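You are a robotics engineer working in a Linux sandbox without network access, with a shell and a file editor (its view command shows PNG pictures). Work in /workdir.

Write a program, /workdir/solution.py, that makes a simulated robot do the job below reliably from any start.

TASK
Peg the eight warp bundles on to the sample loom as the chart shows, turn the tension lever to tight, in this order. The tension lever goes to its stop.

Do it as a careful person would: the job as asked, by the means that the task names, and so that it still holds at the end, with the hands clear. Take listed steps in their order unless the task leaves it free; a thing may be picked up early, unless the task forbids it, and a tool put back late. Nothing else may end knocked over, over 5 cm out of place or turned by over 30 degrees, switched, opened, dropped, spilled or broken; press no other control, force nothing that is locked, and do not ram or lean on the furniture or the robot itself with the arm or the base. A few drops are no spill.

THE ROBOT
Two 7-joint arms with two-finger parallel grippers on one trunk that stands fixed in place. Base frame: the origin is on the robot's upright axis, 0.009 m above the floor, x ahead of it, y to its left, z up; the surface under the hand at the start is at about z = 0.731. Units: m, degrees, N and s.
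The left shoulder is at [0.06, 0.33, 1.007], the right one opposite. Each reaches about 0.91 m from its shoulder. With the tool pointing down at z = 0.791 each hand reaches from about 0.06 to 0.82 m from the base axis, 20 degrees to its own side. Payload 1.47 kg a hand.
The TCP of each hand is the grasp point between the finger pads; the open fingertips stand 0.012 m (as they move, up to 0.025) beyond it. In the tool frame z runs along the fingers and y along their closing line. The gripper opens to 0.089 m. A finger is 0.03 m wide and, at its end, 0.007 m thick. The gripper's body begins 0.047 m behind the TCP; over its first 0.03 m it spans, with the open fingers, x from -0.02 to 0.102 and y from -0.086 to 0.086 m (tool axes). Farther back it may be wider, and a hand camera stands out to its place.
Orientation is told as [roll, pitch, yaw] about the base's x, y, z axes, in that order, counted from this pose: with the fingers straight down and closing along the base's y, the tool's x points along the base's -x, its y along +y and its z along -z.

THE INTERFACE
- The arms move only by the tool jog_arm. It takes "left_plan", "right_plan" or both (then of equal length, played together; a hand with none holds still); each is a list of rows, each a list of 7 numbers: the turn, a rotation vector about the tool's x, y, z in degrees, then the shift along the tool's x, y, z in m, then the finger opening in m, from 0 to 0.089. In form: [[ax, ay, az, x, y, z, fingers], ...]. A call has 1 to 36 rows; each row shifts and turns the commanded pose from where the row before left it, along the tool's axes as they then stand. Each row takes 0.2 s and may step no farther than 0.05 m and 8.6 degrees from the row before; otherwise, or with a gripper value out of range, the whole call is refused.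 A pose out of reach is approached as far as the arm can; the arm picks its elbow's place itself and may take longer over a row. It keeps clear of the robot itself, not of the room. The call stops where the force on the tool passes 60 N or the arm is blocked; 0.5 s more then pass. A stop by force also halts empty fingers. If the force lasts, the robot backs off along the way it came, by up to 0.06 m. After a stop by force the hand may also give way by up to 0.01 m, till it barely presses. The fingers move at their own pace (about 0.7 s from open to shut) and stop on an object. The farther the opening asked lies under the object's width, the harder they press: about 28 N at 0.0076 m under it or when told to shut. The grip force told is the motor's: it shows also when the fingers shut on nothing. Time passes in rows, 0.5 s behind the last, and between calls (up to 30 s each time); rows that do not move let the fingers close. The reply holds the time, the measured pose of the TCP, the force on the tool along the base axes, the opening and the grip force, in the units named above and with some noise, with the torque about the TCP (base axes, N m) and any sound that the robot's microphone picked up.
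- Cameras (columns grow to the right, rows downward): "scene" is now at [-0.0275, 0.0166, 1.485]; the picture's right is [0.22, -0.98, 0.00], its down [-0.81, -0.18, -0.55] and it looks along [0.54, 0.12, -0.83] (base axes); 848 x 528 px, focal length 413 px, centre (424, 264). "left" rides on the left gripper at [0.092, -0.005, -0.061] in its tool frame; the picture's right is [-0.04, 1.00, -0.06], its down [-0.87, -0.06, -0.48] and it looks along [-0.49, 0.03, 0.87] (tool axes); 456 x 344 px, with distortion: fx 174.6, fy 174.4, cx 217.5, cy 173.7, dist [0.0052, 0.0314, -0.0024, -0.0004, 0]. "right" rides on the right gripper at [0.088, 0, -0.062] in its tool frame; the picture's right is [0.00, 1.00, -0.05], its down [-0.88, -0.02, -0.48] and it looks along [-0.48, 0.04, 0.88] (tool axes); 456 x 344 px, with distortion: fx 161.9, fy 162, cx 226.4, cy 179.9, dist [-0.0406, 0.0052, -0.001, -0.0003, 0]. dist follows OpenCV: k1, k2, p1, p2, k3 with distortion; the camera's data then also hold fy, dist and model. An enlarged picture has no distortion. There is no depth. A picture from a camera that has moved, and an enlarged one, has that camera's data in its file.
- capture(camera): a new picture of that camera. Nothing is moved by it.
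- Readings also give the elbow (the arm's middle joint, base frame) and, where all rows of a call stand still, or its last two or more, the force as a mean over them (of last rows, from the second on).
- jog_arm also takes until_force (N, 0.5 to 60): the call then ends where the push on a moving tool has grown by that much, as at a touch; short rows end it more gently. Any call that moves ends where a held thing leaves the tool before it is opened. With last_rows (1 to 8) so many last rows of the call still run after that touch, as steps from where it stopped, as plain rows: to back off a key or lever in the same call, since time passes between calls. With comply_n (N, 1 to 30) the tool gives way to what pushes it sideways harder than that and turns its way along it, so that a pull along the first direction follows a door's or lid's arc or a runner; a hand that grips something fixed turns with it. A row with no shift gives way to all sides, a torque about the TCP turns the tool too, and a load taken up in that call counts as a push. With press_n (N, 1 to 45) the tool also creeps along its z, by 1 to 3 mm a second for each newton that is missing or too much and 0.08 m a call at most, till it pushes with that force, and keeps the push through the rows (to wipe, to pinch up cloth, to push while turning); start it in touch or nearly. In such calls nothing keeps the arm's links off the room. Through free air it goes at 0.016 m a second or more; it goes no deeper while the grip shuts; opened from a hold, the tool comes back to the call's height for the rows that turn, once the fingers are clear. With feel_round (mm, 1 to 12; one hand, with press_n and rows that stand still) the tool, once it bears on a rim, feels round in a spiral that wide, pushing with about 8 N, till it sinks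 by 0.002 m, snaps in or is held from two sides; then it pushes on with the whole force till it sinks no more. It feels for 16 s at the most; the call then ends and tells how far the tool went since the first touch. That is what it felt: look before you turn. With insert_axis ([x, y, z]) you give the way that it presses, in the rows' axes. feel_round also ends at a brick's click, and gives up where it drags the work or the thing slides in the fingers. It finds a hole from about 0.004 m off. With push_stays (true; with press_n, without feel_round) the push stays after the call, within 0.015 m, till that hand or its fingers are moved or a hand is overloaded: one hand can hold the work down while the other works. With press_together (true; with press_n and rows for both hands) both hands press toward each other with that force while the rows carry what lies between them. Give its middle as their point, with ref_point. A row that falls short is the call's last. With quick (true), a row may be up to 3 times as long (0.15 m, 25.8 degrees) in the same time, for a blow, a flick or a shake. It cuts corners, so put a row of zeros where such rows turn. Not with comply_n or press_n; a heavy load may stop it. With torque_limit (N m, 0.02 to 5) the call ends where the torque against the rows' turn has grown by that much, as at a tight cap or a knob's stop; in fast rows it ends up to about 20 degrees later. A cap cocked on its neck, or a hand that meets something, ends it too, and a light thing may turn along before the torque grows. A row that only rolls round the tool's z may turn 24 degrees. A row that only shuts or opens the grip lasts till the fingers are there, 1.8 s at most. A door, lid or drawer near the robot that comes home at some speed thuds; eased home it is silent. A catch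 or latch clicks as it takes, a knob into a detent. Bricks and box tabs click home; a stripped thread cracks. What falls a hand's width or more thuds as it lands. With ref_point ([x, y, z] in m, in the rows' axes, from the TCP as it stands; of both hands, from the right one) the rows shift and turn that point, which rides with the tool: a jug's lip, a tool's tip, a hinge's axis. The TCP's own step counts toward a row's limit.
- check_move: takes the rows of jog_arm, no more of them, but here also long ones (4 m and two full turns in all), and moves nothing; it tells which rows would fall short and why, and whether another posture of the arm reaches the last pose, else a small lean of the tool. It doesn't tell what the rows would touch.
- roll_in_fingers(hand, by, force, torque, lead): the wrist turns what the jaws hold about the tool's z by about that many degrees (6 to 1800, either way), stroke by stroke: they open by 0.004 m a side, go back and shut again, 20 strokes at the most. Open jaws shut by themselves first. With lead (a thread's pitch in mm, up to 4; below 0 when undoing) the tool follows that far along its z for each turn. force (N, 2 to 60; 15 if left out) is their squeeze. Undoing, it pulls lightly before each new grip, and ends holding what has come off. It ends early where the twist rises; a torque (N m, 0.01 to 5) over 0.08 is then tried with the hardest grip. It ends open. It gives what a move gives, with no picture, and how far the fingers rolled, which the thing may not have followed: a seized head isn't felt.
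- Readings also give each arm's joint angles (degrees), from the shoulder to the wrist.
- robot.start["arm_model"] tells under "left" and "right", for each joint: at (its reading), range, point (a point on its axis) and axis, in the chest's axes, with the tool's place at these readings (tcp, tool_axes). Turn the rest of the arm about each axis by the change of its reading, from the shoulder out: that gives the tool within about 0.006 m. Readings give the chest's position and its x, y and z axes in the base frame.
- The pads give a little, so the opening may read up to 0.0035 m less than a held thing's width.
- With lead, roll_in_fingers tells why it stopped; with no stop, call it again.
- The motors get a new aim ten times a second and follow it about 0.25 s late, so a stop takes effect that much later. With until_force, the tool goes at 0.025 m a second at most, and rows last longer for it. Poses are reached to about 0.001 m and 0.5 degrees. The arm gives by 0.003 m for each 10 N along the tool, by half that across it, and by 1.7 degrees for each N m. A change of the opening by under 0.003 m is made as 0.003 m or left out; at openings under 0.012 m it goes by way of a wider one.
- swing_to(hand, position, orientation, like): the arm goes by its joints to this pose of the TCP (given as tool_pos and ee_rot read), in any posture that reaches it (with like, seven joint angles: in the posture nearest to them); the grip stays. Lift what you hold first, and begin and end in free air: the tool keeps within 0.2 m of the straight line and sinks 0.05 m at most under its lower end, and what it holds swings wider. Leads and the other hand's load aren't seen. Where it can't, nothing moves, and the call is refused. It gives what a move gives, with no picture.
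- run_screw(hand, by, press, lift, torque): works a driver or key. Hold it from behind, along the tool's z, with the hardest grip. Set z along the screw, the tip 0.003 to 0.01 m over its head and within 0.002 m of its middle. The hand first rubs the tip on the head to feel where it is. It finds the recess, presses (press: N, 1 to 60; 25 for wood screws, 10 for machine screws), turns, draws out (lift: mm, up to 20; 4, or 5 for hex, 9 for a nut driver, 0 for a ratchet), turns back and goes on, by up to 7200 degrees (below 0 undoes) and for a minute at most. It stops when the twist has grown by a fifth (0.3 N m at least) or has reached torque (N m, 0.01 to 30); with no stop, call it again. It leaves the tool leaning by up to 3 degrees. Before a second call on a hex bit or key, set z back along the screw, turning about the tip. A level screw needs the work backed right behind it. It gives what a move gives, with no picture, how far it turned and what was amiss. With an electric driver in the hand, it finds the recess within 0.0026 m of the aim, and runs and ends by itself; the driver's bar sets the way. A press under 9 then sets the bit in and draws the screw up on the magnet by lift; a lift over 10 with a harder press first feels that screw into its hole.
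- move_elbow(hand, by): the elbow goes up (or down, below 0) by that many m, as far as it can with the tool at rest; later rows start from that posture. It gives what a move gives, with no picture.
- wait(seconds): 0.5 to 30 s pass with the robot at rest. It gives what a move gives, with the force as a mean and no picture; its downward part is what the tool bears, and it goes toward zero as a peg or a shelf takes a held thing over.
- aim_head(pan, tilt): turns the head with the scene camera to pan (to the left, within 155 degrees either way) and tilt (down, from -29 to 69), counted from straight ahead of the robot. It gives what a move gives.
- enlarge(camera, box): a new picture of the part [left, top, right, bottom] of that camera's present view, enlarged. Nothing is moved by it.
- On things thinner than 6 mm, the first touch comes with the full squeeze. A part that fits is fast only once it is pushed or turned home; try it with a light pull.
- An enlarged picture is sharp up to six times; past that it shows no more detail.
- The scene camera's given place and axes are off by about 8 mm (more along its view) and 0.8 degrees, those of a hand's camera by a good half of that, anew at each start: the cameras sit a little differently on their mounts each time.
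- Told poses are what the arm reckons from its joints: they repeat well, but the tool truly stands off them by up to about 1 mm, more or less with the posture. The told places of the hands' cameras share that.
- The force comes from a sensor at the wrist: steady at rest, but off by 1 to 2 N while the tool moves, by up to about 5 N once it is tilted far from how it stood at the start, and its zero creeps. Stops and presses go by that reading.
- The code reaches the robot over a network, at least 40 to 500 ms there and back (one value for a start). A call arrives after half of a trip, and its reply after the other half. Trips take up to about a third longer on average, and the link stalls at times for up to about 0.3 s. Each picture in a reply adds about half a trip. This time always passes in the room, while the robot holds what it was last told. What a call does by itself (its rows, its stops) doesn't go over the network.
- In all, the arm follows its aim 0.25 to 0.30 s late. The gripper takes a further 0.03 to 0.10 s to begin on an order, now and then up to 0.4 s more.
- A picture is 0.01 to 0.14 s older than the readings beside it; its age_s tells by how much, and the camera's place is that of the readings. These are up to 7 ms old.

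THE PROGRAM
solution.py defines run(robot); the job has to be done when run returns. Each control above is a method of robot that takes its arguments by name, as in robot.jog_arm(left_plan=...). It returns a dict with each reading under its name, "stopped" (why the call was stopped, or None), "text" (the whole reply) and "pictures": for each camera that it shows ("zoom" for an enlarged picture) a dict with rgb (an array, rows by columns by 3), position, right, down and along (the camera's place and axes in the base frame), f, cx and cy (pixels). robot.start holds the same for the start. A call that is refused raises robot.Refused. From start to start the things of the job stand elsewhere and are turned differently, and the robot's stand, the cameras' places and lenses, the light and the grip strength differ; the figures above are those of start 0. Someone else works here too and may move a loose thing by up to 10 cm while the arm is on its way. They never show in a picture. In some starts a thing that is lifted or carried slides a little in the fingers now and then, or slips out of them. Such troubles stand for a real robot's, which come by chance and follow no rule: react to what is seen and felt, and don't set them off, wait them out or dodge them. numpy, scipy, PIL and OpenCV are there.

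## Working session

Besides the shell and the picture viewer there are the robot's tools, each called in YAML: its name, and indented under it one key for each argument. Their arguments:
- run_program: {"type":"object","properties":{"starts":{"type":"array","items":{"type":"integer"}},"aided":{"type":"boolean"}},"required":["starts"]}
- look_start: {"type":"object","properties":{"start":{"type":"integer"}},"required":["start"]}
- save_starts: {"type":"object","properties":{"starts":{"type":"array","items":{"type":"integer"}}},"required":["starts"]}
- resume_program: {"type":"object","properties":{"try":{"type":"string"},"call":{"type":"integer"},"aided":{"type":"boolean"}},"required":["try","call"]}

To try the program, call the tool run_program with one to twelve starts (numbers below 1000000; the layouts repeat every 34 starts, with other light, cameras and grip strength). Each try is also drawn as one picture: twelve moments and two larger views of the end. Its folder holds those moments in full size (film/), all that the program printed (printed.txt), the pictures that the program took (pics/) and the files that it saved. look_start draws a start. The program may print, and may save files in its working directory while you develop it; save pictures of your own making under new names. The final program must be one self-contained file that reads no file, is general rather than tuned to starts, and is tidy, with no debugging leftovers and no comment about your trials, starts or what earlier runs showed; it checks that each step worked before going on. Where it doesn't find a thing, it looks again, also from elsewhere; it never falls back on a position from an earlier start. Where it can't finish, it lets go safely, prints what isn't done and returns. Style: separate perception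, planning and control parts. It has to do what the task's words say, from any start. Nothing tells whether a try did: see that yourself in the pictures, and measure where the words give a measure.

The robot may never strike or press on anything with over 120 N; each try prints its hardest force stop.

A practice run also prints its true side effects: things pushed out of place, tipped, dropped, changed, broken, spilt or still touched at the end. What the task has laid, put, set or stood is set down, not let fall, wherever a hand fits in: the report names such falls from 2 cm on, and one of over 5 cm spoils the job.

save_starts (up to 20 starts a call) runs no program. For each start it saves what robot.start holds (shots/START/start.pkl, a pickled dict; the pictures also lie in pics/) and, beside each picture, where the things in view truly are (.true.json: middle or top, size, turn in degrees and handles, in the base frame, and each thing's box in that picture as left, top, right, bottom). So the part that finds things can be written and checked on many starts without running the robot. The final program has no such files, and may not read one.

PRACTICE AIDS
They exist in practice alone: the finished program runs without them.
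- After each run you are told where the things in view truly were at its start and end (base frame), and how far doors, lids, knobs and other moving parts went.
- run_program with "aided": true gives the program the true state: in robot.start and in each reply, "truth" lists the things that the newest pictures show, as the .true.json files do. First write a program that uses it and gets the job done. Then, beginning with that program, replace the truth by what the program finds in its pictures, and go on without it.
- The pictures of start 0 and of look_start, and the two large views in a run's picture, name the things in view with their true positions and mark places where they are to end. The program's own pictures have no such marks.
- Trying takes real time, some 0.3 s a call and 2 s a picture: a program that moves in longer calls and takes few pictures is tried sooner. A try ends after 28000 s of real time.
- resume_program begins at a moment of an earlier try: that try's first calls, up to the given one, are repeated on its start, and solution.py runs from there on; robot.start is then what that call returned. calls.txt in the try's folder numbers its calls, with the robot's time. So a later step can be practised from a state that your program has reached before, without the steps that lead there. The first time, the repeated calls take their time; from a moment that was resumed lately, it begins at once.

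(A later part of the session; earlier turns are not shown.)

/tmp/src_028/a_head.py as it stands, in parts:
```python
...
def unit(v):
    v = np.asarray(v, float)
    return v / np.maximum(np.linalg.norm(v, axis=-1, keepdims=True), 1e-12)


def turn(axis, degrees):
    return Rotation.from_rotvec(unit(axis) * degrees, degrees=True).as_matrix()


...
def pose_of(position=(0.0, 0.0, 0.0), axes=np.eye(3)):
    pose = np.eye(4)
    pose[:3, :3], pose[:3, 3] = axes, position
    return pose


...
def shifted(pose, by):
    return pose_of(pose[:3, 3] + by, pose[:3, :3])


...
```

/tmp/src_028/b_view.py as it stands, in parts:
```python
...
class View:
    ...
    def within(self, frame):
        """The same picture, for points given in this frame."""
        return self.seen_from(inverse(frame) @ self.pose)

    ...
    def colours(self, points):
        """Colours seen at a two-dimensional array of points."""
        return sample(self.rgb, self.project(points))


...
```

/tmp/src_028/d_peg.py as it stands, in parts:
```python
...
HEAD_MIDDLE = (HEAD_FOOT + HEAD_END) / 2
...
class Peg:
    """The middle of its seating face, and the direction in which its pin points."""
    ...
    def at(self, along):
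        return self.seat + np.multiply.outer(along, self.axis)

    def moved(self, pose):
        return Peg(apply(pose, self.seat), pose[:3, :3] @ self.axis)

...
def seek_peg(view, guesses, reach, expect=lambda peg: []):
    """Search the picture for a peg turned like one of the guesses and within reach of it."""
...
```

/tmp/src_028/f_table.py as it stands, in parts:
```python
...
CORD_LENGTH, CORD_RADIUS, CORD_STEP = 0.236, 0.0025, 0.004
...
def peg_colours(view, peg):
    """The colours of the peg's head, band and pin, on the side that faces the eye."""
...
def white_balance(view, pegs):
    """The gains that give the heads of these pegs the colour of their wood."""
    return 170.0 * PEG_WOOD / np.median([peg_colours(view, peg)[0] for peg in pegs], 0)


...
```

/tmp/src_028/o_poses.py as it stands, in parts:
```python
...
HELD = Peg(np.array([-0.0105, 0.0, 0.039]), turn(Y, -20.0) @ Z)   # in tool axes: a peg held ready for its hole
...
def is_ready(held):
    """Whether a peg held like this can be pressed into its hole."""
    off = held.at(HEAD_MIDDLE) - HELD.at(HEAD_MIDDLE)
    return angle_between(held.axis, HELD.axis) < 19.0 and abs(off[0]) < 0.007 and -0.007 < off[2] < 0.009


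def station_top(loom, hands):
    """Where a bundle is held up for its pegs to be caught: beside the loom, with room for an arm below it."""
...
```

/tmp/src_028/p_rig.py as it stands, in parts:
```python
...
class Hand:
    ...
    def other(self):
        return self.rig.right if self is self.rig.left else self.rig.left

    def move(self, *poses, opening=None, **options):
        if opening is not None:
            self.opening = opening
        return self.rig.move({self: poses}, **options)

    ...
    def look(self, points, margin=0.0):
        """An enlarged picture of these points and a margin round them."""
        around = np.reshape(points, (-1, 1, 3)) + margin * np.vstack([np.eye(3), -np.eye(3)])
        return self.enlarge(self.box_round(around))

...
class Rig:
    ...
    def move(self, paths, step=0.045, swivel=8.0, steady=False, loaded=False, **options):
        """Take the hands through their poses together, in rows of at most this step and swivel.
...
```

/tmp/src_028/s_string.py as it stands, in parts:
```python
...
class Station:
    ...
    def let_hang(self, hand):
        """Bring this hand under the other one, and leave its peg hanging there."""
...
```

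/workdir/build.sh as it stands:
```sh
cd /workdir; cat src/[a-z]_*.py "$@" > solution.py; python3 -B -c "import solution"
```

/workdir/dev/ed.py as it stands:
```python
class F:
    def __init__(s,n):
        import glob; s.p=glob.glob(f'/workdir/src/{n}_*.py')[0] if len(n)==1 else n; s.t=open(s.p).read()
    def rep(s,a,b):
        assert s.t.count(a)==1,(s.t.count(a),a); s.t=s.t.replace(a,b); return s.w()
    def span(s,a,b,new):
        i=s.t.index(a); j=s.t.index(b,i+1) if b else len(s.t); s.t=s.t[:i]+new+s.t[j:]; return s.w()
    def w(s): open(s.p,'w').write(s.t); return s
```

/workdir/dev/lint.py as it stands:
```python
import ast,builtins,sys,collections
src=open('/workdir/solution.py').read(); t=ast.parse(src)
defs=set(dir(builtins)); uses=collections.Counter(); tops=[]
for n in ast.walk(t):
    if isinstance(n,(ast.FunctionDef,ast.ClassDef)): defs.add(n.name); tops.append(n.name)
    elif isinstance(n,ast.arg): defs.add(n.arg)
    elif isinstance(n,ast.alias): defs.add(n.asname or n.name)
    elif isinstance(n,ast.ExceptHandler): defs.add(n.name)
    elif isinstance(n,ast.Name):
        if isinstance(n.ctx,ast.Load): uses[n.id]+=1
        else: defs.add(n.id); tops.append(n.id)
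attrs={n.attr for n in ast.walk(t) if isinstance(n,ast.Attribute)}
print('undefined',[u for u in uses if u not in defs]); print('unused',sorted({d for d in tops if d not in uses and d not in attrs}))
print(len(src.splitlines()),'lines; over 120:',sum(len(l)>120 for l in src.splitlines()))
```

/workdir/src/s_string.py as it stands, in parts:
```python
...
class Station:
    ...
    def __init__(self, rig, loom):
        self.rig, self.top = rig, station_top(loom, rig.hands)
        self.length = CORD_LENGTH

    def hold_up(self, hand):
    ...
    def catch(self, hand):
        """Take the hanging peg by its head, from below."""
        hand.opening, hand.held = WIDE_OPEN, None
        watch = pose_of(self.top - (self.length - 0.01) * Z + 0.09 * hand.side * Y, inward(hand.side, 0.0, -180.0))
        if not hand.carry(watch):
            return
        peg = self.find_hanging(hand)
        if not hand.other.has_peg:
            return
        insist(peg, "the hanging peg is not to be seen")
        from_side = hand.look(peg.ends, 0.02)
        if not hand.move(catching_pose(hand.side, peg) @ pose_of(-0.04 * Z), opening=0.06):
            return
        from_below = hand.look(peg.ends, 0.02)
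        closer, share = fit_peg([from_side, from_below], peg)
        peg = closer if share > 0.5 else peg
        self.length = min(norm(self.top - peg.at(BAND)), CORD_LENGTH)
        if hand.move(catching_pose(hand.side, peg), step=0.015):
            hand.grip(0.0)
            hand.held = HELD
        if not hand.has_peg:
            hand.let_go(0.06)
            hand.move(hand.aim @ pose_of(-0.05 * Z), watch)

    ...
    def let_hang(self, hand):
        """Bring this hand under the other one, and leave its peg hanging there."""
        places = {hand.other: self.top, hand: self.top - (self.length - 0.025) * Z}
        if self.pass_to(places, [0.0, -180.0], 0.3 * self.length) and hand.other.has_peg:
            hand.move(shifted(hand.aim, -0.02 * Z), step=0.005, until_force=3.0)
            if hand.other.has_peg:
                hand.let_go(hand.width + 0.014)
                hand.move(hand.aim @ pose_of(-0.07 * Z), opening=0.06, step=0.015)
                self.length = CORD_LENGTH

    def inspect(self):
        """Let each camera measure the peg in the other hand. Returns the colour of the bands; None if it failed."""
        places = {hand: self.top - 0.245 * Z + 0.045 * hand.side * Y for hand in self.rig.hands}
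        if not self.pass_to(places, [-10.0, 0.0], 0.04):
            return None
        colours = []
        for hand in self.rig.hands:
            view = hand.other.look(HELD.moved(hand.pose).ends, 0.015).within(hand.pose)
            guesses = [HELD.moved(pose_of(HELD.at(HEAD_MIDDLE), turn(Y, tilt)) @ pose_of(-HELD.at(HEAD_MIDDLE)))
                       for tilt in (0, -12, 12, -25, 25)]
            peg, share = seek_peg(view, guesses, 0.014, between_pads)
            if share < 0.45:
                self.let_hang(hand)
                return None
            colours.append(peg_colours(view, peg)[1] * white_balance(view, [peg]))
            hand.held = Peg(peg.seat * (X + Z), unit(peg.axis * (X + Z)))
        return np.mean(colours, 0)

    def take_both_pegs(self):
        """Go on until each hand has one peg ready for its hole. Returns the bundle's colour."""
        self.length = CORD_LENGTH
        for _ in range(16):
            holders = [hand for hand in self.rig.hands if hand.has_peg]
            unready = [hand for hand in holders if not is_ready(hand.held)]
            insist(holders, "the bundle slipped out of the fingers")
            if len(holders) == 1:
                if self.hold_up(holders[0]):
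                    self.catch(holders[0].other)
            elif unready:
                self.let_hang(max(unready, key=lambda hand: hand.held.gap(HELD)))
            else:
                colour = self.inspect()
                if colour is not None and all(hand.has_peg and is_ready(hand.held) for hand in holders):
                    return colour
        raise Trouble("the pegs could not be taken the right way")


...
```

View /tmp/m.png

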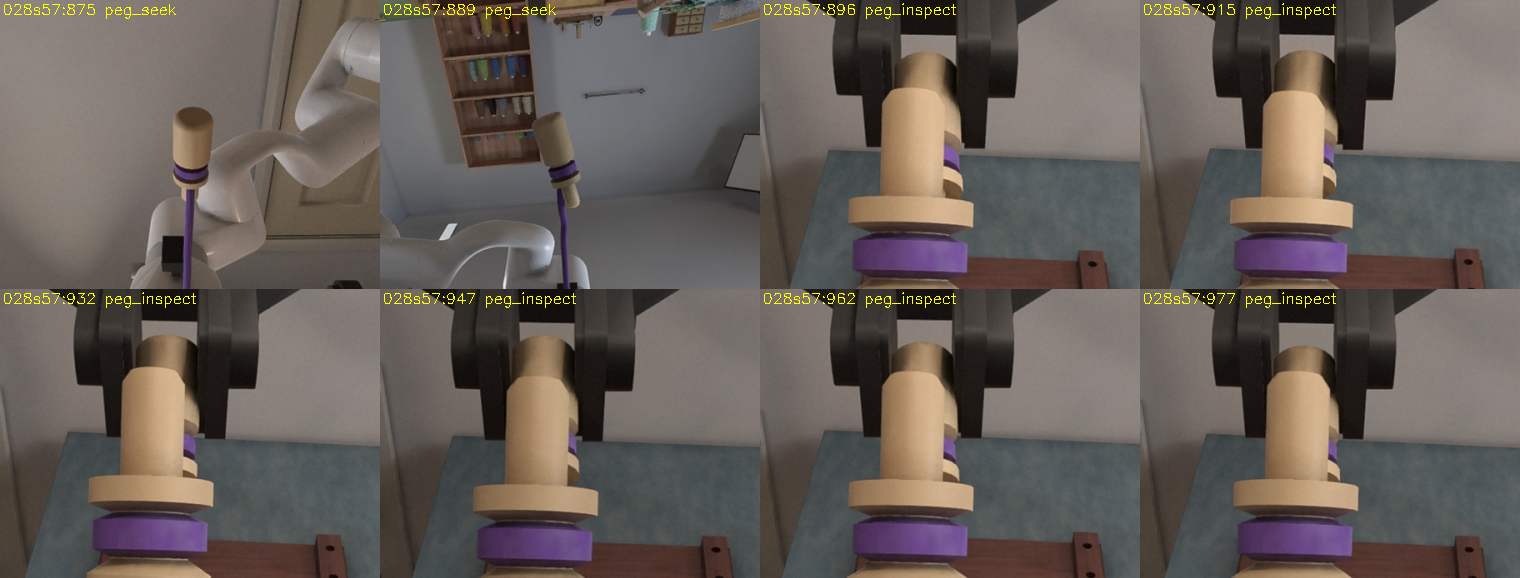

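```bash
cd /workdir; cat src/o_poses.py; grep -h "astray" runs/02[578]_*/log.txt | cut -c1-130; sed -n '880,884p' runs/028_start57/calls.txt | cut -c1-300
```

```text
# ======================================================================================
# Planning: a bundle between two hands, and the lever
# ======================================================================================

CARRY_HEIGHT = 0.36   # over the loom's bars
HELD = Peg(np.array([-0.0105, 0.0, 0.039]), turn(Y, -20.0) @ Z)   # in tool axes: a peg held ready for its hole


def inward(side, elevation, roll):
    """Tool axes that point toward the other hand's side; the camera is on top at roll 0 and below at -180."""
    return turn(X, -side * elevation) @ axes_from(-side * Y, Z) @ turn(Z, side * roll)


def attitude(side, pose):
    """The elevation and roll of a tool that points inward."""
    elevation = heading([-side * pose[1, 2], pose[2, 2]])
    roll = side * heading(inward(side, elevation, 0.0).T @ pose[:3, 0])
    return np.array([elevation, wrap(roll + 90.0) - 90.0])


def bringing(held_point, place, axes):
    """The tool pose with these axes that has a point of what it holds at this place."""
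    return pose_of(place - axes @ held_point, axes)


def is_ready(held):
    """Whether a peg held like this can be pressed into its hole."""
    off = held.at(HEAD_MIDDLE) - HELD.at(HEAD_MIDDLE)
    return angle_between(held.axis, HELD.axis) < 19.0 and abs(off[0]) < 0.007 and -0.007 < off[2] < 0.009


def station_top(loom, hands):
    """Where a bundle is held up for its pegs to be caught: beside the loom, with room for an arm below it."""
    x, y, z = loom.point(0.09, -0.28, 0.69)
    for top in np.linspace([max(x, 0.45), max(y, -0.14), z], [0.45, -0.05, z], 9):
        if all(hand.kinematics.ease(bringing([0.03, 0.0, 0.015], top, inward(hand.side, 0.0, -180.0))) > 15.0 for hand in hands):
            break
    return top


def within_reach(kinematics, pose):
    """The pose, with the tool leaning away from the shoulder or toward it as far as the arm needs to reach it."""
    hinge, leans = np.cross(pose[:3, 3] - kinematics.shoulder, Z), sorted(range(66, -25, -6), key=abs)
    choices = [pose_of(pose[:3, 3], turn(hinge, lean) @ pose[:3, :3]) for lean in leans]
    return next((choice for choice in choices if kinematics.ease(choice) > 12.0), pose)


def laying_path(hand, first, last, yaw, hang):
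    """Poses that lower a bundle, which hangs this far, on to the ground at `first`, draw it out to `last`, and rise."""
    stages = ((0.0, CARRY_HEIGHT - TABLE), (0.0, hang), (0.7, 0.07), (1.0, 0.07), (1.0, FINGERTIP + 0.003), (1.0, 0.25))

    def path(swivel):
        axes = turn(Z, yaw - swivel * hand.side) @ FINGERS_DOWN
        return [within_reach(hand.kinematics, pose_of(first + share * (last - first) + height * Z, axes))
                for share, height in stages]

    return max(map(path, (60, 90, 30, 120)), key=lambda poses: min(12.0, *map(hand.kinematics.ease, poses)))


def passing_path(side, pose, held, place, final_attitude, bulge):
    """Poses that take a held peg's cord end to this place, bowing out to the hand's own side."""
    band, first = held.at(BAND), attitude(side, pose)
    start = apply(pose, band)
    return [bringing(band, start + share * (place - start) + side * bulge * np.sin(np.pi * share) * Y,
                     inward(side, *(first + share * (final_attitude - first)))) for share in np.linspace(0.125, 1.0, 8)]


def catching_pose(side, peg):
    elevation = np.clip(heading([-side * peg.axis[1], peg.axis[2]]) - 20.0, 56.0, 77.0)
    return bringing(HELD.at(HEAD_MIDDLE), peg.at(HEAD_MIDDLE), inward(side, elevation, -180.0))


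@dataclass
class Socket:
    """A hole, the yaw with which a hand comes to it, and whether a peg was heard to go home in it."""
    hole: np.ndarray
    yaw: float
    has_clicked: bool = False

    def pose(self, side, held, offset):
        """The tool pose that has the held peg upright, with its tip so far from the hole's mouth."""
        axes = turn(Z, self.yaw) @ inward(side, -70.0, 0.0)
        pin = axes @ held.axis
        return bringing(held.at(PIN_TIP), self.hole + offset, turn(np.cross(pin, -Z), angle_between(pin, -Z)) @ axes)


def share_out(hands, loom, lane):
    """For each hand its socket in this lane, such that both arms are at ease."""
    def best(hand, bar):
        sockets = {lean: Socket(loom.holes[bar, lane], loom.yaw + hand.side * lean) for lean in (0, 10, 20, 30)}
        return max(((min(hand.kinematics.ease(socket.pose(hand.side, hand.held, 0.08 * Z)), 30.0) - lean / 2, socket)
                    for lean, socket in sockets.items()), key=lambda choice: choice[0])

    plans = [[best(hand, bar) for hand, bar in zip(hands, bars)] for bars in ((BACK, APRON), (APRON, BACK))]
    plan = max(plans, key=lambda choices: min(ease for ease, _ in choices))
    return {hand: socket for hand, (_, socket) in zip(hands, plan)}


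KNOB_IN_HAND = np.array([0.0, -0.015, 0.007])   # in tool axes: against the pad of the far finger
ASTRIDE = 0.06


def lever_pose(loom, angle):
    """The tool pose, astride the knob, that has drawn the lever to this angle."""
    knob = apply(loom.frame, LEVER_PIVOT + KNOB_MIDDLE * turn(Y, angle) @ Z)
    return bringing(KNOB_IN_HAND, knob, loom.frame[:3, :3] @ turn(Y, 10.0) @ turn(Z, 90.0) @ FINGERS_DOWN)


[21 t=39]   ! astray measure_loom right [-0.0021 -0.0094  0.0076] [ 0.4757 -1.7788  3.6805] [ 69.3  16.3  10.3 115.5 -57.4  64.2 1
[21 t=41]   ! astray measure_loom right [-0.0026 -0.0065  0.0065] [ 0.983  -1.5698  2.6312] [ 70.2  22.4   7.7 106.2 -57.2  64.4 1
[21 t=38]   ! astray measure_loom right [-0.0029 -0.0086  0.0076] [ 0.6245 -2.0632  3.5936] [ 69.4  16.2  10.2 115.4 -57.   64.  1
[881 t=1406]   ! astray pass_to left [-0.0005  0.0005  0.0092] [-0.2    -1.2197  0.6873] [ 13.6  -4.   18.  106.  100.   59.7  74.
880 1402.1 s jog_arm
881 1406.0 s jog_arm
882 1408.1 s jog_arm
883 1409.4 s jog_arm
884 1410.8 s jog_arm
```

```bash
cd /workdir; grep -E "^\[88[1-3] " runs/028_start57/log.txt; grep -E "^\[8[56][0-9] " runs/028_start57/log.txt | cut -c1-200; grep -h "astray" runs/02[578]_*/log.txt | head -1; grep -h "! let_hang" runs/02[578]_*/log.txt | sed 's/.*stopped in row \([0-9]*\).*/\1/' | sort | uniq -c; grep -h "\] let_hang" runs/02[578]_*/log.txt | wc -l
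```

```text
[881 t=1406]   ! astray pass_to left [-0.0005  0.0005  0.0092] [-0.2    -1.2197  0.6873] [ 13.6  -4.   18.  106.  100.   59.7  74.4] t: 1406.0|left_tool_pos: [0.4588, -0.1228, 1.2921]|left_ee_rot: [150.7, -88.6, 119.5]|left_force: [0.4, 0.2, 12.7]|left_torque: [-0.43, 0.02, 0.14]|left_gripper_width: 0.0159|left_grip_force: 28.2|lef
[881 t=1406] let_hang left 0.0159
[882 t=1408]   ! pass_to jog_arm None ['heard: thud'] [(0.0159, array([-0.1,  0.2,  4.2])), (0.0155, array([-0.7,  0. , -4.2]))]
[883 t=1409]   ! let_hang jog_arm stopped in row 4 (left hand): the force on the tool changed by as much as was asked; the commanded pose now lies on the row's line, as far along as the tool got [] [(0.0159, array([-0.1, -0.3,  3.6])), (0.0155, array([-0.6,  0.2, -3.8]))]
[851 t=1334] survey {0: (2, 54, '')}
[851 t=1334] CHOOSE lane 0 HEAD 1.56 [ 0.106   0.2112 -0.0475] [ 0.01 -0.17 -0.98]
[854 t=1344]   seek look_again 0.86 [ 0.1085  0.1946 -0.0668] [ 0.04 -1.    0.01] gap 2.1
[854 t=1344]   again HEAD 1.34 [ 0.1049  0.2105 -0.0498] [ 0.  0. -1.]
[860 t=1353]   felt False [ 0.4 -0.2  0.9] [ 0.2 -0.3 -0.2]
[866 t=1363] pinched 0.0159 [0.006  0.0028 0.0169] [-0.3  0.   0.2]
[21 t=39]   ! astray measure_loom right [-0.0021 -0.0094  0.0076] [ 0.4757 -1.7788  3.6805] [ 69.3  16.3  10.3 115.5 -57.4  64.2 114.3] t: 39.1|left_tool_pos: [0.4197, 0.4398, 1.1]|left_ee_rot: [0.0, 0.0, -60.2]|left_force: [-0.2, 0.0, -0.7]|left_torque: [-0.01, -0.03, -0.01]|left_gripper_width: 0.0889|left_grip_force: 0.1|left_joint 
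      6 3
     30 4
     33 5
292
```

```bash
cd /workdir; cat > /tmp/e.py <<'E'
exec(open('dev/ed.py').read())
s=F('s')
s.rep('(self.length - 0.025) * Z}','(self.length - 0.06) * Z}')
s.rep('hand.move(shifted(hand.aim, -0.02 * Z), step=0.005, until_force=3.0)','hand.move(shifted(hand.aim, -0.055 * Z), step=0.005, until_force=3.0)')
s.rep('''        self.rig, self.top = rig, station_top(loom, rig.hands)
        self.length = CORD_LENGTH
''','''        self.rig, self.top = rig, station_top(loom, rig.hands)
        self.length, self.last_catcher = CORD_LENGTH, None
''')
s.rep('''            hand.held = HELD
''','''            hand.held, self.last_catcher = HELD, hand
''')
s.span('        colours = []\n','    def take_both_pegs','''        colours = {}
        for hand in self.rig.hands:
            view = hand.other.look(HELD.moved(hand.pose).ends, 0.015).within(hand.pose)
            guesses = [HELD.moved(pose_of(HELD.at(HEAD_MIDDLE), turn(Y, tilt)) @ pose_of(-HELD.at(HEAD_MIDDLE)))
                       for tilt in (0, -12, 12, -25, 25)]
            peg, share = seek_peg(view, guesses, 0.014, between_pads)
            if share > 0.45:
                colours[hand] = peg_colours(view, peg)[1] * white_balance(view, [peg])
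                hand.held = Peg(peg.seat * (X + Z), unit(peg.axis * (X + Z)))
        amiss = [hand for hand in self.rig.hands if hand not in colours or not is_ready(hand.held)]
        if amiss:
            self.let_hang(min(amiss, key=lambda hand: hand is self.last_catcher))
            return None
        return np.mean(list(colours.values()), 0)

''')
s.rep('''"""Let each camera measure the peg in the other hand. Returns the colour of the bands; None if it failed."""''',
'''"""Let each camera measure the peg in the other hand; one that is amiss is left hanging, to be caught anew.

        Returns the colour of the bands if both pegs are held well.
        """''')
s.rep('if colour is not None and all(hand.has_peg and is_ready(hand.held) for hand in holders):','if colour is not None and all(hand.has_peg for hand in holders):')
E
python3 /tmp/e.py; sh build.sh; python3 dev/lint.py; grep -h "seek inspect" runs/02[578]_*/log.txt | awk '{print $5}' | sort -n | head -20 | tr '\n' ' '; awk 'length>120 {print FILENAME":"FNR": "$0}' src/*.py
```

```text
undefined []
unused ['_', '__init__']
2184 lines; over 120: 28
0.35 0.38 0.4 0.41 0.41 0.43 0.43 0.64 0.67 0.68 0.68 0.68 0.69 0.7 0.7 0.7 0.7 0.71 0.71 0.71 src/d_peg.py:68:             line = r * np.array([cosine, side * np.sqrt(1 - cosine ** 2), 0.0]) + np.outer(np.arange(first, last, 0.0012), Z)
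src/d_peg.py:105:             gaps = [np.sum((view.project(apply(moved, points)) - found) * normals, 1) * norm(peg.seat - view.eye) / view.f
src/d_peg.py:129:     for origin, tilt, slide in [(guess, 0, 0.0), *itertools.product([rough], range(-20, 21, 10), (-0.0017, 0.0, 0.0017))]:
src/d_peg.py:152:     peg, share = max((fit_peg([view], Peg(hole + gap * Z, -Z), upright) for gap in (0.0, 0.005)), key=lambda fit: fit[1])
src/f_table.py:15:     """One bundle: its pegs that are seen, points along its cord, which of these show, and the lanes that lie across it."""
src/f_table.py:119:     """The score and points of the likeliest smooth line of a cord's length from the first end, and to a second if given."""
src/n_grasp.py:41:     layers = [block(*floor) for floor in LOOM_FLOORS] + [block(-0.067, 0.27, y, y + 0.012, walls) for y in (-0.139, 0.127)]
src/n_grasp.py:100:     ends = [lattice(np.linspace(-0.015, 0.015, 7), (both * (half + np.array(ys))).ravel(), [finger_reach(opening) - back])
src/n_grasp.py:122:         self.heights, *self.with_margins = (cv2.dilate(heights, disc(margin / CELL)) for margin in (0.001, 0.003, 0.008))
src/n_grasp.py:140:         self.target, flip, yaw, pitch, roll = lattice(range(len(targets)), [0, 180], yaws, [0, -10, 10, -20, 20, -32, 32],
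src/n_grasp.py:169:     along, aside = lattice([-0.038, -0.035, -0.031, -0.027, -0.022, -0.016, -0.01], [0.0, -0.003, 0.003]).reshape(-1, 2).T
src/n_grasp.py:170:     pinches = Pinches(peg.at(along) + np.outer(aside, level), heading(peg.axis), [0, -15, 15, -30, 30], opening, terrain)
src/n_grasp.py:177:     return pinches.grasps(peg, hold, costs + np.minimum(pinches.count_swept(others, beyond=0.005) / 5.0, 2.5) + 5.0 * opening)
src/n_grasp.py:236:     path = [shifted(pose, np.clip(0.02 - terrain.clearance(pose, grasp.opening, ample=True)[0], 0.0, 0.08) * Z) for pose in path]
src/o_poses.py:36:         if all(hand.kinematics.ease(bringing([0.03, 0.0, 0.015], top, inward(hand.side, 0.0, -180.0))) > 15.0 for hand in hands):
src/p_rig.py:127:         ends = [pose_of((pose @ to_wrist)[:3, 3], axes(share).T @ pose[:3, :3]) for share, pose in enumerate((self.aim, goal))]
src/q_setup.py:14:     for x, y, distance, tilt in ((0.5, 0.16, 0.42, 0), (0.5, 0.06, 0.36, 10), (0.5, 0.27, 0.36, 10), (0.5, 0.16, 0.36, 20),
src/q_setup.py:30:         for distance, yaw, tilt, sway in ((0.25, 35, 30, 0), (0.22, 70, 35, -60), (0.34, 100, 25, 0), (0.22, 130, 30, 70),
src/q_setup.py:31:                                           (0.21, 185, 0, 0), (0.25, 110, 10, 0), (0.28, 60, 15, -30), (0.23, 90, 20, 30)):
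src/r_fetch.py:33:         return np.vstack([np.empty((0, 3))] + [bundle.cord[bundle.shows] for bundle in self.bundles if bundle.lane != but_lane])
src/r_fetch.py:106:         """The ways to take a bundle, each with its rank: first comes what lies in or by the loom, last what lies under others."""
src/r_fetch.py:121:         """Look beside the loom, into it if a bundle may lie there, and farther if none can be taken; then choose one."""
src/r_fetch.py:147:                 or Grasp(shifted(grasp.pose, (peg.at(HEAD_MIDDLE) - grasp.place) * (X + Y)), grasp.opening, peg, grasp.cost))
src/r_fetch.py:163:         insist(hand.move(goal @ pose_of(-0.012 * Z), step=0.005, until_force=6.0), "the fingers met something on their way down")
src/r_fetch.py:176:         path = [within_reach(hand.kinematics, self.loom.frame @ pose) for pose in lift_path(grasp, bundle, self.terrain())]
src/r_fetch.py:200:         """Lift a bundle by one peg. One that is had by its cord, or takes another along, is first laid on open ground."""
src/s_string.py:205:     """Push both pegs in and let go of them; but lift both clear again if one does not enter. Returns whether they are in."""
src/t_job.py:111:         print("All bundles are pegged on and the lever is at tight." if self.is_tight else "Not done: the lever is not at tight.")
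```

```bash
cd /workdir; sed -i 's/if share > 0.45:/if share > 0.53:/' src/s_string.py; cat src/a_head.py src/d_peg.py src/q_setup.py
```

```text
"""Warp the sample loom as its chart shows, then pull the tension lever to tight.

One hand lifts a bundle off the table. Its pegs hang head down, so each hand in turn catches one
from below, along the peg's axis. Both hands then lay the cord into its lane and press the pegs home.
Lengths are in metres and angles in degrees; poses are 4 x 4 matrices in the base frame.
"""
import itertools
from dataclasses import dataclass

import cv2
import numpy as np
from scipy import ndimage, optimize
from scipy.spatial import cKDTree
from scipy.spatial.transform import Rotation

X, Y, Z = np.eye(3)


# ======================================================================================
# Geometry
# ======================================================================================

def norm(v):
    return np.linalg.norm(v, axis=-1)


def unit(v):
    v = np.asarray(v, float)
    return v / np.maximum(np.linalg.norm(v, axis=-1, keepdims=True), 1e-12)


def turn(axis, degrees):
    return Rotation.from_rotvec(unit(axis) * degrees, degrees=True).as_matrix()


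def rotvec(matrix):
    return Rotation.from_matrix(matrix).as_rotvec(degrees=True)


def wrap(degrees):
    return (degrees + 180.0) % 360.0 - 180.0


def heading(v):
    return np.degrees(np.arctan2(v[1], v[0]))


def angle_between(a, b):
    return np.degrees(np.arccos(np.clip(unit(a) @ unit(b), -1.0, 1.0)))


def roll_pitch_yaw(matrix):
    yaw = heading(matrix[:, 0])
    rest = turn(Z, -yaw) @ matrix
    return np.array([heading([rest[1, 1], -rest[1, 2]]), heading([rest[0, 0], -rest[2, 0]]), yaw])


def pose_of(position=(0.0, 0.0, 0.0), axes=np.eye(3)):
    pose = np.eye(4)
    pose[:3, :3], pose[:3, 3] = axes, position
    return pose


def inverse(pose):
    return pose_of(-pose[:3, :3].T @ pose[:3, 3], pose[:3, :3].T)


def apply(pose, points):
    return np.asarray(points, float) @ pose[:3, :3].T + pose[:3, 3]


def shifted(pose, by):
    return pose_of(pose[:3, 3] + by, pose[:3, :3])


def at_height(pose, z):
    return shifted(pose, (z - pose[2, 3]) * Z)


def blend(a, b, share):
    between = Rotation.from_rotvec(share * rotvec(a[:3, :3].T @ b[:3, :3]), degrees=True).as_matrix()
    return pose_of(a[:3, 3] + share * (b[:3, 3] - a[:3, 3]), a[:3, :3] @ between)


def axes_from(z, x):
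    """Right-handed axes with this z and an x as near as can be to the one given."""
    z = unit(z)
    y = unit(np.cross(z, x))
    return np.column_stack([np.cross(y, z), y, z])


def lattice(*ticks):
    return np.stack(np.meshgrid(*ticks, indexing="ij"), -1)


FINGERS_DOWN = axes_from(-Z, -X)


# ======================================================================================
# Perception: one peg
# ======================================================================================

# Along a peg's axis, counted from the face of its flange that seats on a bar.
PIN_TIP, FLANGE_BACK, BAND, HEAD_FOOT, HEAD_END = 0.014, -0.003, -0.007, -0.012, -0.032
PIN_RADIUS, BAND_RADIUS, PEG_RADIUS = 0.004, 0.0073, 0.008
HEAD_MIDDLE = (HEAD_FOOT + HEAD_END) / 2

# Place along the axis, radius, and whether the ring shows as a sharp edge.
PEG_RINGS = np.array([
    (HEAD_END, 0.006, 0), (HEAD_END + 0.0006, 0.0074, 0), (HEAD_END + 0.002, PEG_RADIUS, 0),
    (HEAD_FOOT, PEG_RADIUS, 1), (BAND - 0.0019, 0.004, 0), (BAND - 0.0018, BAND_RADIUS, 1),
    (BAND + 0.0018, BAND_RADIUS, 1), (BAND + 0.0019, 0.004, 0), (FLANGE_BACK - 0.0001, 0.004, 0),
    (FLANGE_BACK, PEG_RADIUS, 1), (0.0, PEG_RADIUS, 1), (0.0001, PIN_RADIUS, 0),
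    (PIN_TIP - 0.002, PIN_RADIUS, 0), (PIN_TIP, 0.0027, 1)])

# How far from a peg's edges those of a picture are looked for, round by round.
ROUGH_REACHES, FINE_REACHES = (0.003, 0.003, 0.002, 0.0015), (0.0011, 0.0011, 0.0008, 0.0006)


@dataclass
class Peg:
    """The middle of its seating face, and the direction in which its pin points."""
    seat: np.ndarray
    axis: np.ndarray

    def at(self, along):
        return self.seat + np.multiply.outer(along, self.axis)

    def moved(self, pose):
        return Peg(apply(pose, self.seat), pose[:3, :3] @ self.axis)

    @property
    def ends(self):
        return self.at([HEAD_END, PIN_TIP])

    @property
    def spine(self):
        return self.at(np.linspace(HEAD_END, PIN_TIP, 24))

    def facing(self, eye):
        """Its frame, with z along the pin and x toward the eye."""
        return pose_of(self.seat, axes_from(self.axis, eye - self.seat))

    def gap(self, other):
        return float(norm(self.ends - other.ends).max())


def peg_edges(peg, eye, inner):
    """Points and directions of the peg's outline as seen from the eye; with `inner`, of its other edges too."""
    frame = peg.facing(eye)
    eye = apply(inverse(frame), eye)
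    along, radius, sharp = PEG_RINGS.T
    angles = np.linspace(0.0, 2 * np.pi, 28, endpoint=False)
    spokes = np.column_stack([np.cos(angles), np.sin(angles), 0 * angles])
    rings = radius[:, None, None] * spokes + along[:, None, None] * Z
    slopes = np.vstack([[0.0, 1.0], np.diff(PEG_RINGS[:, :2], axis=0), [0.0, -1.0]])
    faces = slopes[:, 0, None, None] * spokes - slopes[:, 1, None, None] * Z
    before, after = (np.sum(face * (eye - rings), -1) > 0 for face in (faces[:-1], faces[1:]))
    outer = (along < HEAD_FOOT) | (along >= 0.0) & (radius != PIN_RADIUS) | (along > 0.01)
    shown = (before != after) & outer[:, None] | (before | after) & (inner * sharp[:, None] > 0)
    points, directions = [rings[shown]], [np.broadcast_to(np.cross(Z, spokes), rings.shape)[shown]]
    for first, last, r in ((HEAD_END + 0.003, HEAD_FOOT, PEG_RADIUS), (FLANGE_BACK + 0.001, 0.0, PEG_RADIUS),
                           (0.001, PIN_TIP - 0.0015, PIN_RADIUS)):
        for side in (-1.0, 1.0):
            cosine = min(r / max(eye[0], 1e-6), 1.0)
            line = r * np.array([cosine, side * np.sqrt(1 - cosine ** 2), 0.0]) + np.outer(np.arange(first, last, 0.0012), Z)
            points.append(line)
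            directions.append(0 * line + Z)
    points, directions = np.vstack(points), np.vstack(directions)
    sight = points[:, None] + unit(eye - points)[:, None] * np.geomspace(0.0007, 0.045, 30)[:, None]
    clear = np.all(norm(sight[..., :2]) > np.interp(sight[..., 2], along, radius, 0.0, 0.0) - 0.0001, 1)
    return apply(frame, points[clear]), directions[clear] @ frame[:3, :3].T


def match_edges(view, peg, reach):
    """Points of the peg's edges, their normals in the picture, the nearest real edges, and how distinct these are."""
    points, directions = peg_edges(peg, view.eye, inner=reach < 0.0012)
    pixels = view.project(points)
    normals = unit(view.project(points + 1e-4 * directions) - pixels) @ [[0.0, 1.0], [-1.0, 0.0]]
    reach = max(reach * view.f / norm(peg.seat - view.eye), 1.5)
    steps = np.linspace(-1.0, 1.0, 41) * reach
    half = max(0.8, reach / 20)
    ahead, behind = (np.sqrt(sample(view.rgb, pixels[:, None] + (steps + d)[:, None] * normals[:, None]) + 4.0)
                     for d in (half, -half))
    change = ndimage.gaussian_filter1d(norm(ahead - behind), 10.0 / reach, axis=1)
    best = np.argmax(change * np.exp(-0.7 * (steps / reach) ** 2), 1)
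    distinct = np.clip(change[np.arange(len(best)), best] - 0.5, 0.0, 1.0)
    return points, normals, pixels + steps[best, None] * normals, distinct * view.shows(points, 2) * (best % 40 > 0)


def snap_peg(views, peg, expect, reaches):
    """Draw the peg's edges on to those near them in the pictures; returns the peg and the share that fit."""
    for reach in reaches:
        matches = [match_edges(view, peg, reach) for view in views]
        frame = peg.facing(views[0].eye)

        def motion(five):
            tilt = Rotation.from_rotvec(np.r_[five[3:], 0.0] / 0.02).as_matrix()
            return frame @ pose_of(five[:3], tilt) @ inverse(frame)

        def misses(five):
            moved = motion(five)
            gaps = [np.sum((view.project(apply(moved, points)) - found) * normals, 1) * norm(peg.seat - view.eye) / view.f
                    for view, (points, normals, found, _) in zip(views, matches)]
            return np.concatenate([np.concatenate(gaps) / reach, five / 0.02, expect(peg.moved(moved))])

        distinct = np.concatenate([match[3] for match in matches])
        edges, five = slice(len(distinct)), np.zeros(5)
        now = misses(five)
        slopes = np.column_stack([(misses(d) - now) / 1e-5 for d in 1e-5 * np.eye(5)])
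        weights = np.ones(len(now))
        for _ in range(5):
            weights[edges] = distinct / np.sqrt(1.0 + (3.0 * (now + slopes @ five)[edges]) ** 2)
            five = -np.linalg.lstsq(slopes * weights[:, None], now * weights, rcond=None)[0]
        peg = peg.moved(motion(five))
    return peg, float(np.mean(distinct * np.exp(-(reach * (now + slopes @ five)[edges] / 0.0004) ** 2)))


def fit_peg(views, guess, expect=lambda peg: []):
    """The peg near this guess that suits the pictures best, and how well it does (0 to 1).

    `expect` gives a peg's misses against what else is known of it, in standard deviations.
    The rings at its neck are easily taken for each other, so the fit starts from several tilts and shifts.
    """
    rough, _ = snap_peg(views, guess, expect, ROUGH_REACHES)
    fits = []
    for origin, tilt, slide in [(guess, 0, 0.0), *itertools.product([rough], range(-20, 21, 10), (-0.0017, 0.0, 0.0017))]:
        axis = turn(origin.facing(views[0].eye)[:3, 1], tilt) @ origin.axis
        peg, share = snap_peg(views, Peg(origin.at(HEAD_FOOT + slide) - HEAD_FOOT * axis, axis), expect, FINE_REACHES)
        fits.append((peg, share - 0.005 * np.sum(np.square(expect(peg)))))
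    return max(fits, key=lambda fit: fit[1])


def refit_held(view, held):
    """A peg in the fingers as the hand's own camera shows it, which tells little along the peg's axis."""
    def as_known(peg):
        return [*(peg.axis - held.axis) / 0.03, (peg.seat - held.seat) @ held.axis / 0.001]

    shifts = lattice(np.arange(-0.006, 0.0061, 0.0008), [-0.0007, 0.0007], [0.0]).reshape(-1, 3)
    peg, share = max((snap_peg([view], held.moved(pose_of(shift)), as_known, FINE_REACHES) for shift in shifts),
                     key=lambda fit: fit[1])
    return peg if share > 0.4 else held


def is_seated(view, hole):
    """Whether a peg is seen to stand right down in this hole."""
    def upright(peg):
        return [*(peg.seat - hole)[:2] / 0.0005, *peg.axis[:2] / 0.03]

    peg, share = max((fit_peg([view], Peg(hole + gap * Z, -Z), upright) for gap in (0.0, 0.005)), key=lambda fit: fit[1])
    return share > 0.4 and peg.seat[2] - hole[2] < 0.004


def seek_peg(view, guesses, reach, expect=lambda peg: []):
    """Search the picture for a peg turned like one of the guesses and within reach of it."""
    grain = 0.0005
    depth = (guesses[0].seat - view.eye) @ view.pose[:3, 2]
    zoom = depth / grain / view.f
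    tones = blur(np.sqrt(cv2.resize(view.rgb, None, fx=zoom, fy=zoom, interpolation=cv2.INTER_AREA) + 4.0), 0.7)
    down, right = np.gradient(tones, axis=(0, 1))
    span = int(reach / grain)
    edges = [np.pad(blur(np.clip(2.5 * norm(np.cos(a) * right + np.sin(a) * down) - 0.3, 0.0, 1.0), 1.0), 2 * span)
             for a in np.arange(8) * np.pi / 8]
    edges = [edge - 0.7 * edges[k - 4] for k, edge in enumerate(edges)]
    candidates = []
    for guess in guesses:
        points, directions = peg_edges(guess, view.eye, inner=True)
        pixels = view.project(points)
        kinds = np.round(heading((view.project(points + 1e-4 * directions) - pixels).T) / 22.5 + 4).astype(int) % 8
        corners = np.clip(np.round(zoom * pixels) + span, 0, np.array(edges[0].shape[::-1]) - 2 * span).astype(int)
        score = sum(edges[k][i:i + 2 * span, j:j + 2 * span] for k, (j, i) in zip(kinds, corners)) / len(points)
        for i, j in peaks(score, 9, 0.0)[:2]:
            candidates.append((score[i, j], guess.moved(pose_of(view.pose[:3, :2] @ [j - span, i - span] * grain))))
    best = [peg for _, peg in sorted(candidates, key=lambda candidate: -candidate[0])[:4]]
    return max((fit_peg([view], peg, expect) for peg in best + guesses[:1]), key=lambda fit: fit[1])


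# ======================================================================================
# Control: getting to know the workplace
# ======================================================================================

def park(hand):
    goal = pose_of([0.42, 0.04 + 0.40 * hand.side, 1.10], turn(Z, -60.0 * hand.side) @ FINGERS_DOWN)
    insist(hand.is_at(goal) or hand.swing(goal), f"the {hand.name} arm could not be got out of the way")
    if hand.opening < 0.08 and not hand.has_peg:
        hand.let_go(WIDE_OPEN)


def locate_loom(hand):
    park(hand.other)
    for x, y, distance, tilt in ((0.5, 0.16, 0.42, 0), (0.5, 0.06, 0.36, 10), (0.5, 0.27, 0.36, 10), (0.5, 0.16, 0.36, 20),
                                 (0.45, -0.02, 0.4, 10), (0.5, 0.4, 0.4, 10), (0.62, 0.16, 0.38, 25)):
        middle = np.array([x, y, ROUGH_BAR_HEIGHT])
        if hand.swing(within_reach(hand.kinematics, hand.viewpoint(middle, distance, -80.0, tilt))):
            loom = find_loom(hand.look(middle, 0.27), middle)
            if loom is not None:
                return loom
    raise Trouble("the loom was not found")


def measure_loom(rig, loom):
    """Sight the holes from many sides, which also tells how each camera sits on its hand."""
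    middle = loom.holes.mean((0, 1))
    sightings, miss = {hand: [] for hand in rig.hands}, np.inf
    for hand in rig.hands:
        park(hand.other)
        for distance, yaw, tilt, sway in ((0.25, 35, 30, 0), (0.22, 70, 35, -60), (0.34, 100, 25, 0), (0.22, 130, 30, 70),
                                          (0.21, 185, 0, 0), (0.25, 110, 10, 0), (0.28, 60, 15, -30), (0.23, 90, 20, 30)):
            bearing = hand.bearing(middle)
            goal = hand.viewpoint(middle, distance, bearing - hand.side * yaw, tilt, bearing + hand.side * sway)
            if len(sightings[hand]) == 5 or not hand.swing(goal):
                continue
            view = hand.look(loom.holes, 0.025)
            found = sight_holes(view, loom)
            if len(found) >= 6:
                sightings[hand].append((view.seen_from(view.pose @ inverse(hand.correction)), found))
                loom, corrections, miss = adjust(loom, sightings)
                for camera, correction in corrections.items():
                    camera.correction = correction
    if miss > 0.001 or min(map(len, sightings.values())) < 3:
        raise Trouble("the loom's holes could not be measured")
    return loom


def study_chart(hand, loom):
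    """The colours of the lanes, from the chart that stands behind the loom."""
    for y, distance, tilt, yaw in ((0.32, 0.42, 50, 70), (0.36, 0.46, 58, 90), (0.22, 0.42, 45, 60),
                                   (0.0, 0.50, 55, 70), (-0.25, 0.55, 60, 70)):
        target = loom.point(0.40, y, 0.04)
        goal = hand.viewpoint(target, distance, hand.bearing(target) - hand.side * yaw, tilt, hand.bearing(target))
        if not hand.swing(goal):
            continue
        wide = hand.look(target, 0.3)
        for outline in list(ladders(wide))[::3]:
            palette = read_chart(hand.look(wide.eye + distance * wide.rays(outline), 0.03))
            if palette is not None:
                return palette
    raise Trouble("the chart could not be read")
```

```bash
cd /workdir; sed -n 165,250p src/n_grasp.py; sed -n '10,22p;116,122p' src/f_table.py
```

```text
def head_grasps(peg, terrain, others, opening):
    """Ways to pinch the peg across its head."""
    level = unit(np.cross(peg.axis, Z))
    along, aside = lattice([-0.038, -0.035, -0.031, -0.027, -0.022, -0.016, -0.01], [0.0, -0.003, 0.003]).reshape(-1, 2).T
    pinches = Pinches(peg.at(along) + np.outer(aside, level), heading(peg.axis), [0, -15, 15, -30, 30], opening, terrain)
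    flanks = peg.at(np.arange(HEAD_END, 0.0, 0.002)) + PEG_RADIUS * np.array([[level], [-level]])
    off, across, _ = pinches.locate(flanks.reshape(-1, 3))
    play = np.minimum(opening / 2 - np.max(across * (off < 0.016), 1), 0.005)
    off, _, depth = pinches.locate(peg.at(np.arange(HEAD_END + 0.002, HEAD_FOOT, 0.001)))
    hold = np.mean((off < 0.014) * np.clip((depth - 0.0005) / 0.006, 0.0, 1.0), 1) * (play > 0.0015)
    costs = ((aside / 0.008) ** 2 + ((along + 0.026) / 0.025) ** 2)[pinches.target] + ((0.005 - play) / 0.003) ** 2
    return pinches.grasps(peg, hold, costs + np.minimum(pinches.count_swept(others, beyond=0.005) / 5.0, 2.5) + 5.0 * opening)


def end_grasps(peg, terrain, others):
    """Ways to pinch the peg from end to end."""
    along, aside = lattice([0.0, -0.003, 0.003], [0.0, -0.005, 0.005, -0.009, 0.009]).reshape(-1, 2).T
    pinches = Pinches(peg.at((HEAD_END + PIN_TIP) / 2 + along) + np.outer(aside, unit(np.cross(peg.axis, Z))),
                      heading(peg.axis) + 90.0, [0], 0.058, terrain)
    off, _, depth = pinches.locate(peg.ends)
    costs = 1.5 + ((along / 0.006) ** 2 + (aside / 0.012) ** 2)[pinches.target]
    return pinches.grasps(peg, np.min((off < 0.011) * np.clip((depth - 0.0005) / 0.005, 0.0, 1.0), 1),
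                          costs + np.minimum(pinches.count_swept(others, beyond=0.021) / 4.0, 2.5))


def cord_grasps(bundle, terrain, others, opening):
    """Ways to pinch the bundle's cord where it is plainly seen and clear of the other cords."""
    middles = np.flatnonzero(np.convolve(bundle.shows, np.ones(9), "same") == 9)[::2]
    if not len(middles):
        return []
    middle, yaw, slide = lattice(middles, [0, -30, 30], [0, -1, 1]).reshape(-1, 3).T
    stretches = bundle.cord[middle[:, None] + np.arange(-4, 5)]
    directions = heading((stretches[:, -3] - stretches[:, 2]).T) + yaw
    slides = np.array([turn(Z, direction) @ X for direction in directions]) * 0.011 * slide[:, None]
    pinches = Pinches(stretches[:, 2:-2].mean(1) + slides, directions, [0], opening, terrain)
    off, across, depth = pinches.locate(stretches[pinches.target])
    is_between = (off < 0.015) & (across < opening / 2 - 0.003)
    sinking = np.minimum(terrain.clearance(pinches.poses, 0.008) + 0.0015, 0.0035)
    hold = np.minimum(np.sum(is_between * np.clip((depth + sinking[:, None]) / 0.0015, 0.0, 1.0), 1) / 5.0, 1.0)
    can_shut = (sinking > 0.0) & (pinches.count_swept(others, margin=0.005) == 0)
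    costs = (pinches.count_swept(bundle.cord, margin=0.0) - is_between.sum(1)) / 3.0
    return pinches.grasps(None, hold * can_shut, costs + 4.0 - 30.0 * opening + ((yaw / 35.0) ** 2)[pinches.target])


def best_grasp(grasps, terrain, surcharge):
    """The cheapest grasp that can be approached, or None. `surcharge` gives what a grasp costs for other reasons."""
    best, tried = None, set()
    for grasp in sorted(grasps, key=lambda grasp: grasp.cost):
        if best is not None and grasp.cost > best.cost or len(tried) > 60:
            break
        way = [grasp.pose @ pose_of(-back * Z) for back in np.arange(0.01, APPROACH + 0.01, 0.01)]
        if grasp.pose[:3, :3].tobytes() in tried or terrain.clearance(way, grasp.opening).min() < 0.0:
            continue
        tried.add(grasp.pose[:3, :3].tobytes())
        grasp.cost += surcharge(grasp)
        if grasp.cost < (np.inf if best is None else best.cost):
            best = grasp
    return best


def lift_path(grasp, bundle, terrain):
    """Poses that peel the bundle off toward its far end, so that it hardly drags, or draw it out from under a bar."""
    start, far = grasp.pose @ pose_of(-APPROACH * Z), grasp.place
    if runs_through_loom(bundle):
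        far = [RADDLE, *far[1:]]
    elif grasp.peg:
        cord = bundle.cord if len(bundle.pegs) > 1 else np.vstack([bundle.cord[0], bundle.cord[bundle.shows]])
        far = max(cord[[0, -1]], key=lambda end: norm(end - grasp.place))
    over = at_height(pose_of(far, start[:3, :3]), LYING + 0.20)
    path = [blend(start, over, share) for share in np.linspace(0.25, 1.0, 4)]
    path = [shifted(pose, np.clip(0.02 - terrain.clearance(pose, grasp.opening, ample=True)[0], 0.0, 0.08) * Z) for pose in path]
    return [start, *path, at_height(over, LYING + 0.31)]


def free_strip(terrain, side):
    """The two ends of a strip of open, level ground that is long enough to lay a bundle out on."""
    level = cv2.morphologyEx(terrain.heights, cv2.MORPH_GRADIENT, disc(1)) < 0.002
    allowed = block(-0.08, 0.33, *sorted([0.2 * side, 0.56 * side]), 0.0) == 0.0
    room, run = np.minimum(ndimage.distance_transform_edt(allowed & level) * CELL, 0.05), int(0.28 / CELL)
    sums = np.cumsum(room, 0)
    score = 2.0 * (sums[run:] - sums[:-run]) / run + np.minimum(room[run:], room[:-run])
    i, j = np.unravel_index(blur(score, 8.0).argmax(), score.shape)
    return [np.r_[PLAN[row, j, :2], terrain.heights[row, j]] for row in (i + run, i)]


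CORD_LENGTH, CORD_RADIUS, CORD_STEP = 0.236, 0.0025, 0.004


@dataclass
class Bundle:
    """One bundle: its pegs that are seen, points along its cord, which of these show, and the lanes that lie across it."""
    lane: int
    pegs: list
    cord: np.ndarray
    shows: np.ndarray
    under: set

    @property


def trace_cord(view, colour, ends, hidden):
    """The score and points of the likeliest smooth line of a cord's length from the first end, and to a second if given."""
    bends = np.radians([0, -6, 6, -14, 14, -24, 24, -36, 36])
    angles = np.radians(np.arange(0.0, 360.0, 10.0))
    lines, scores, finished = np.tile(ends[0], (len(angles), 1, 1)), np.zeros(len(angles)), []
```

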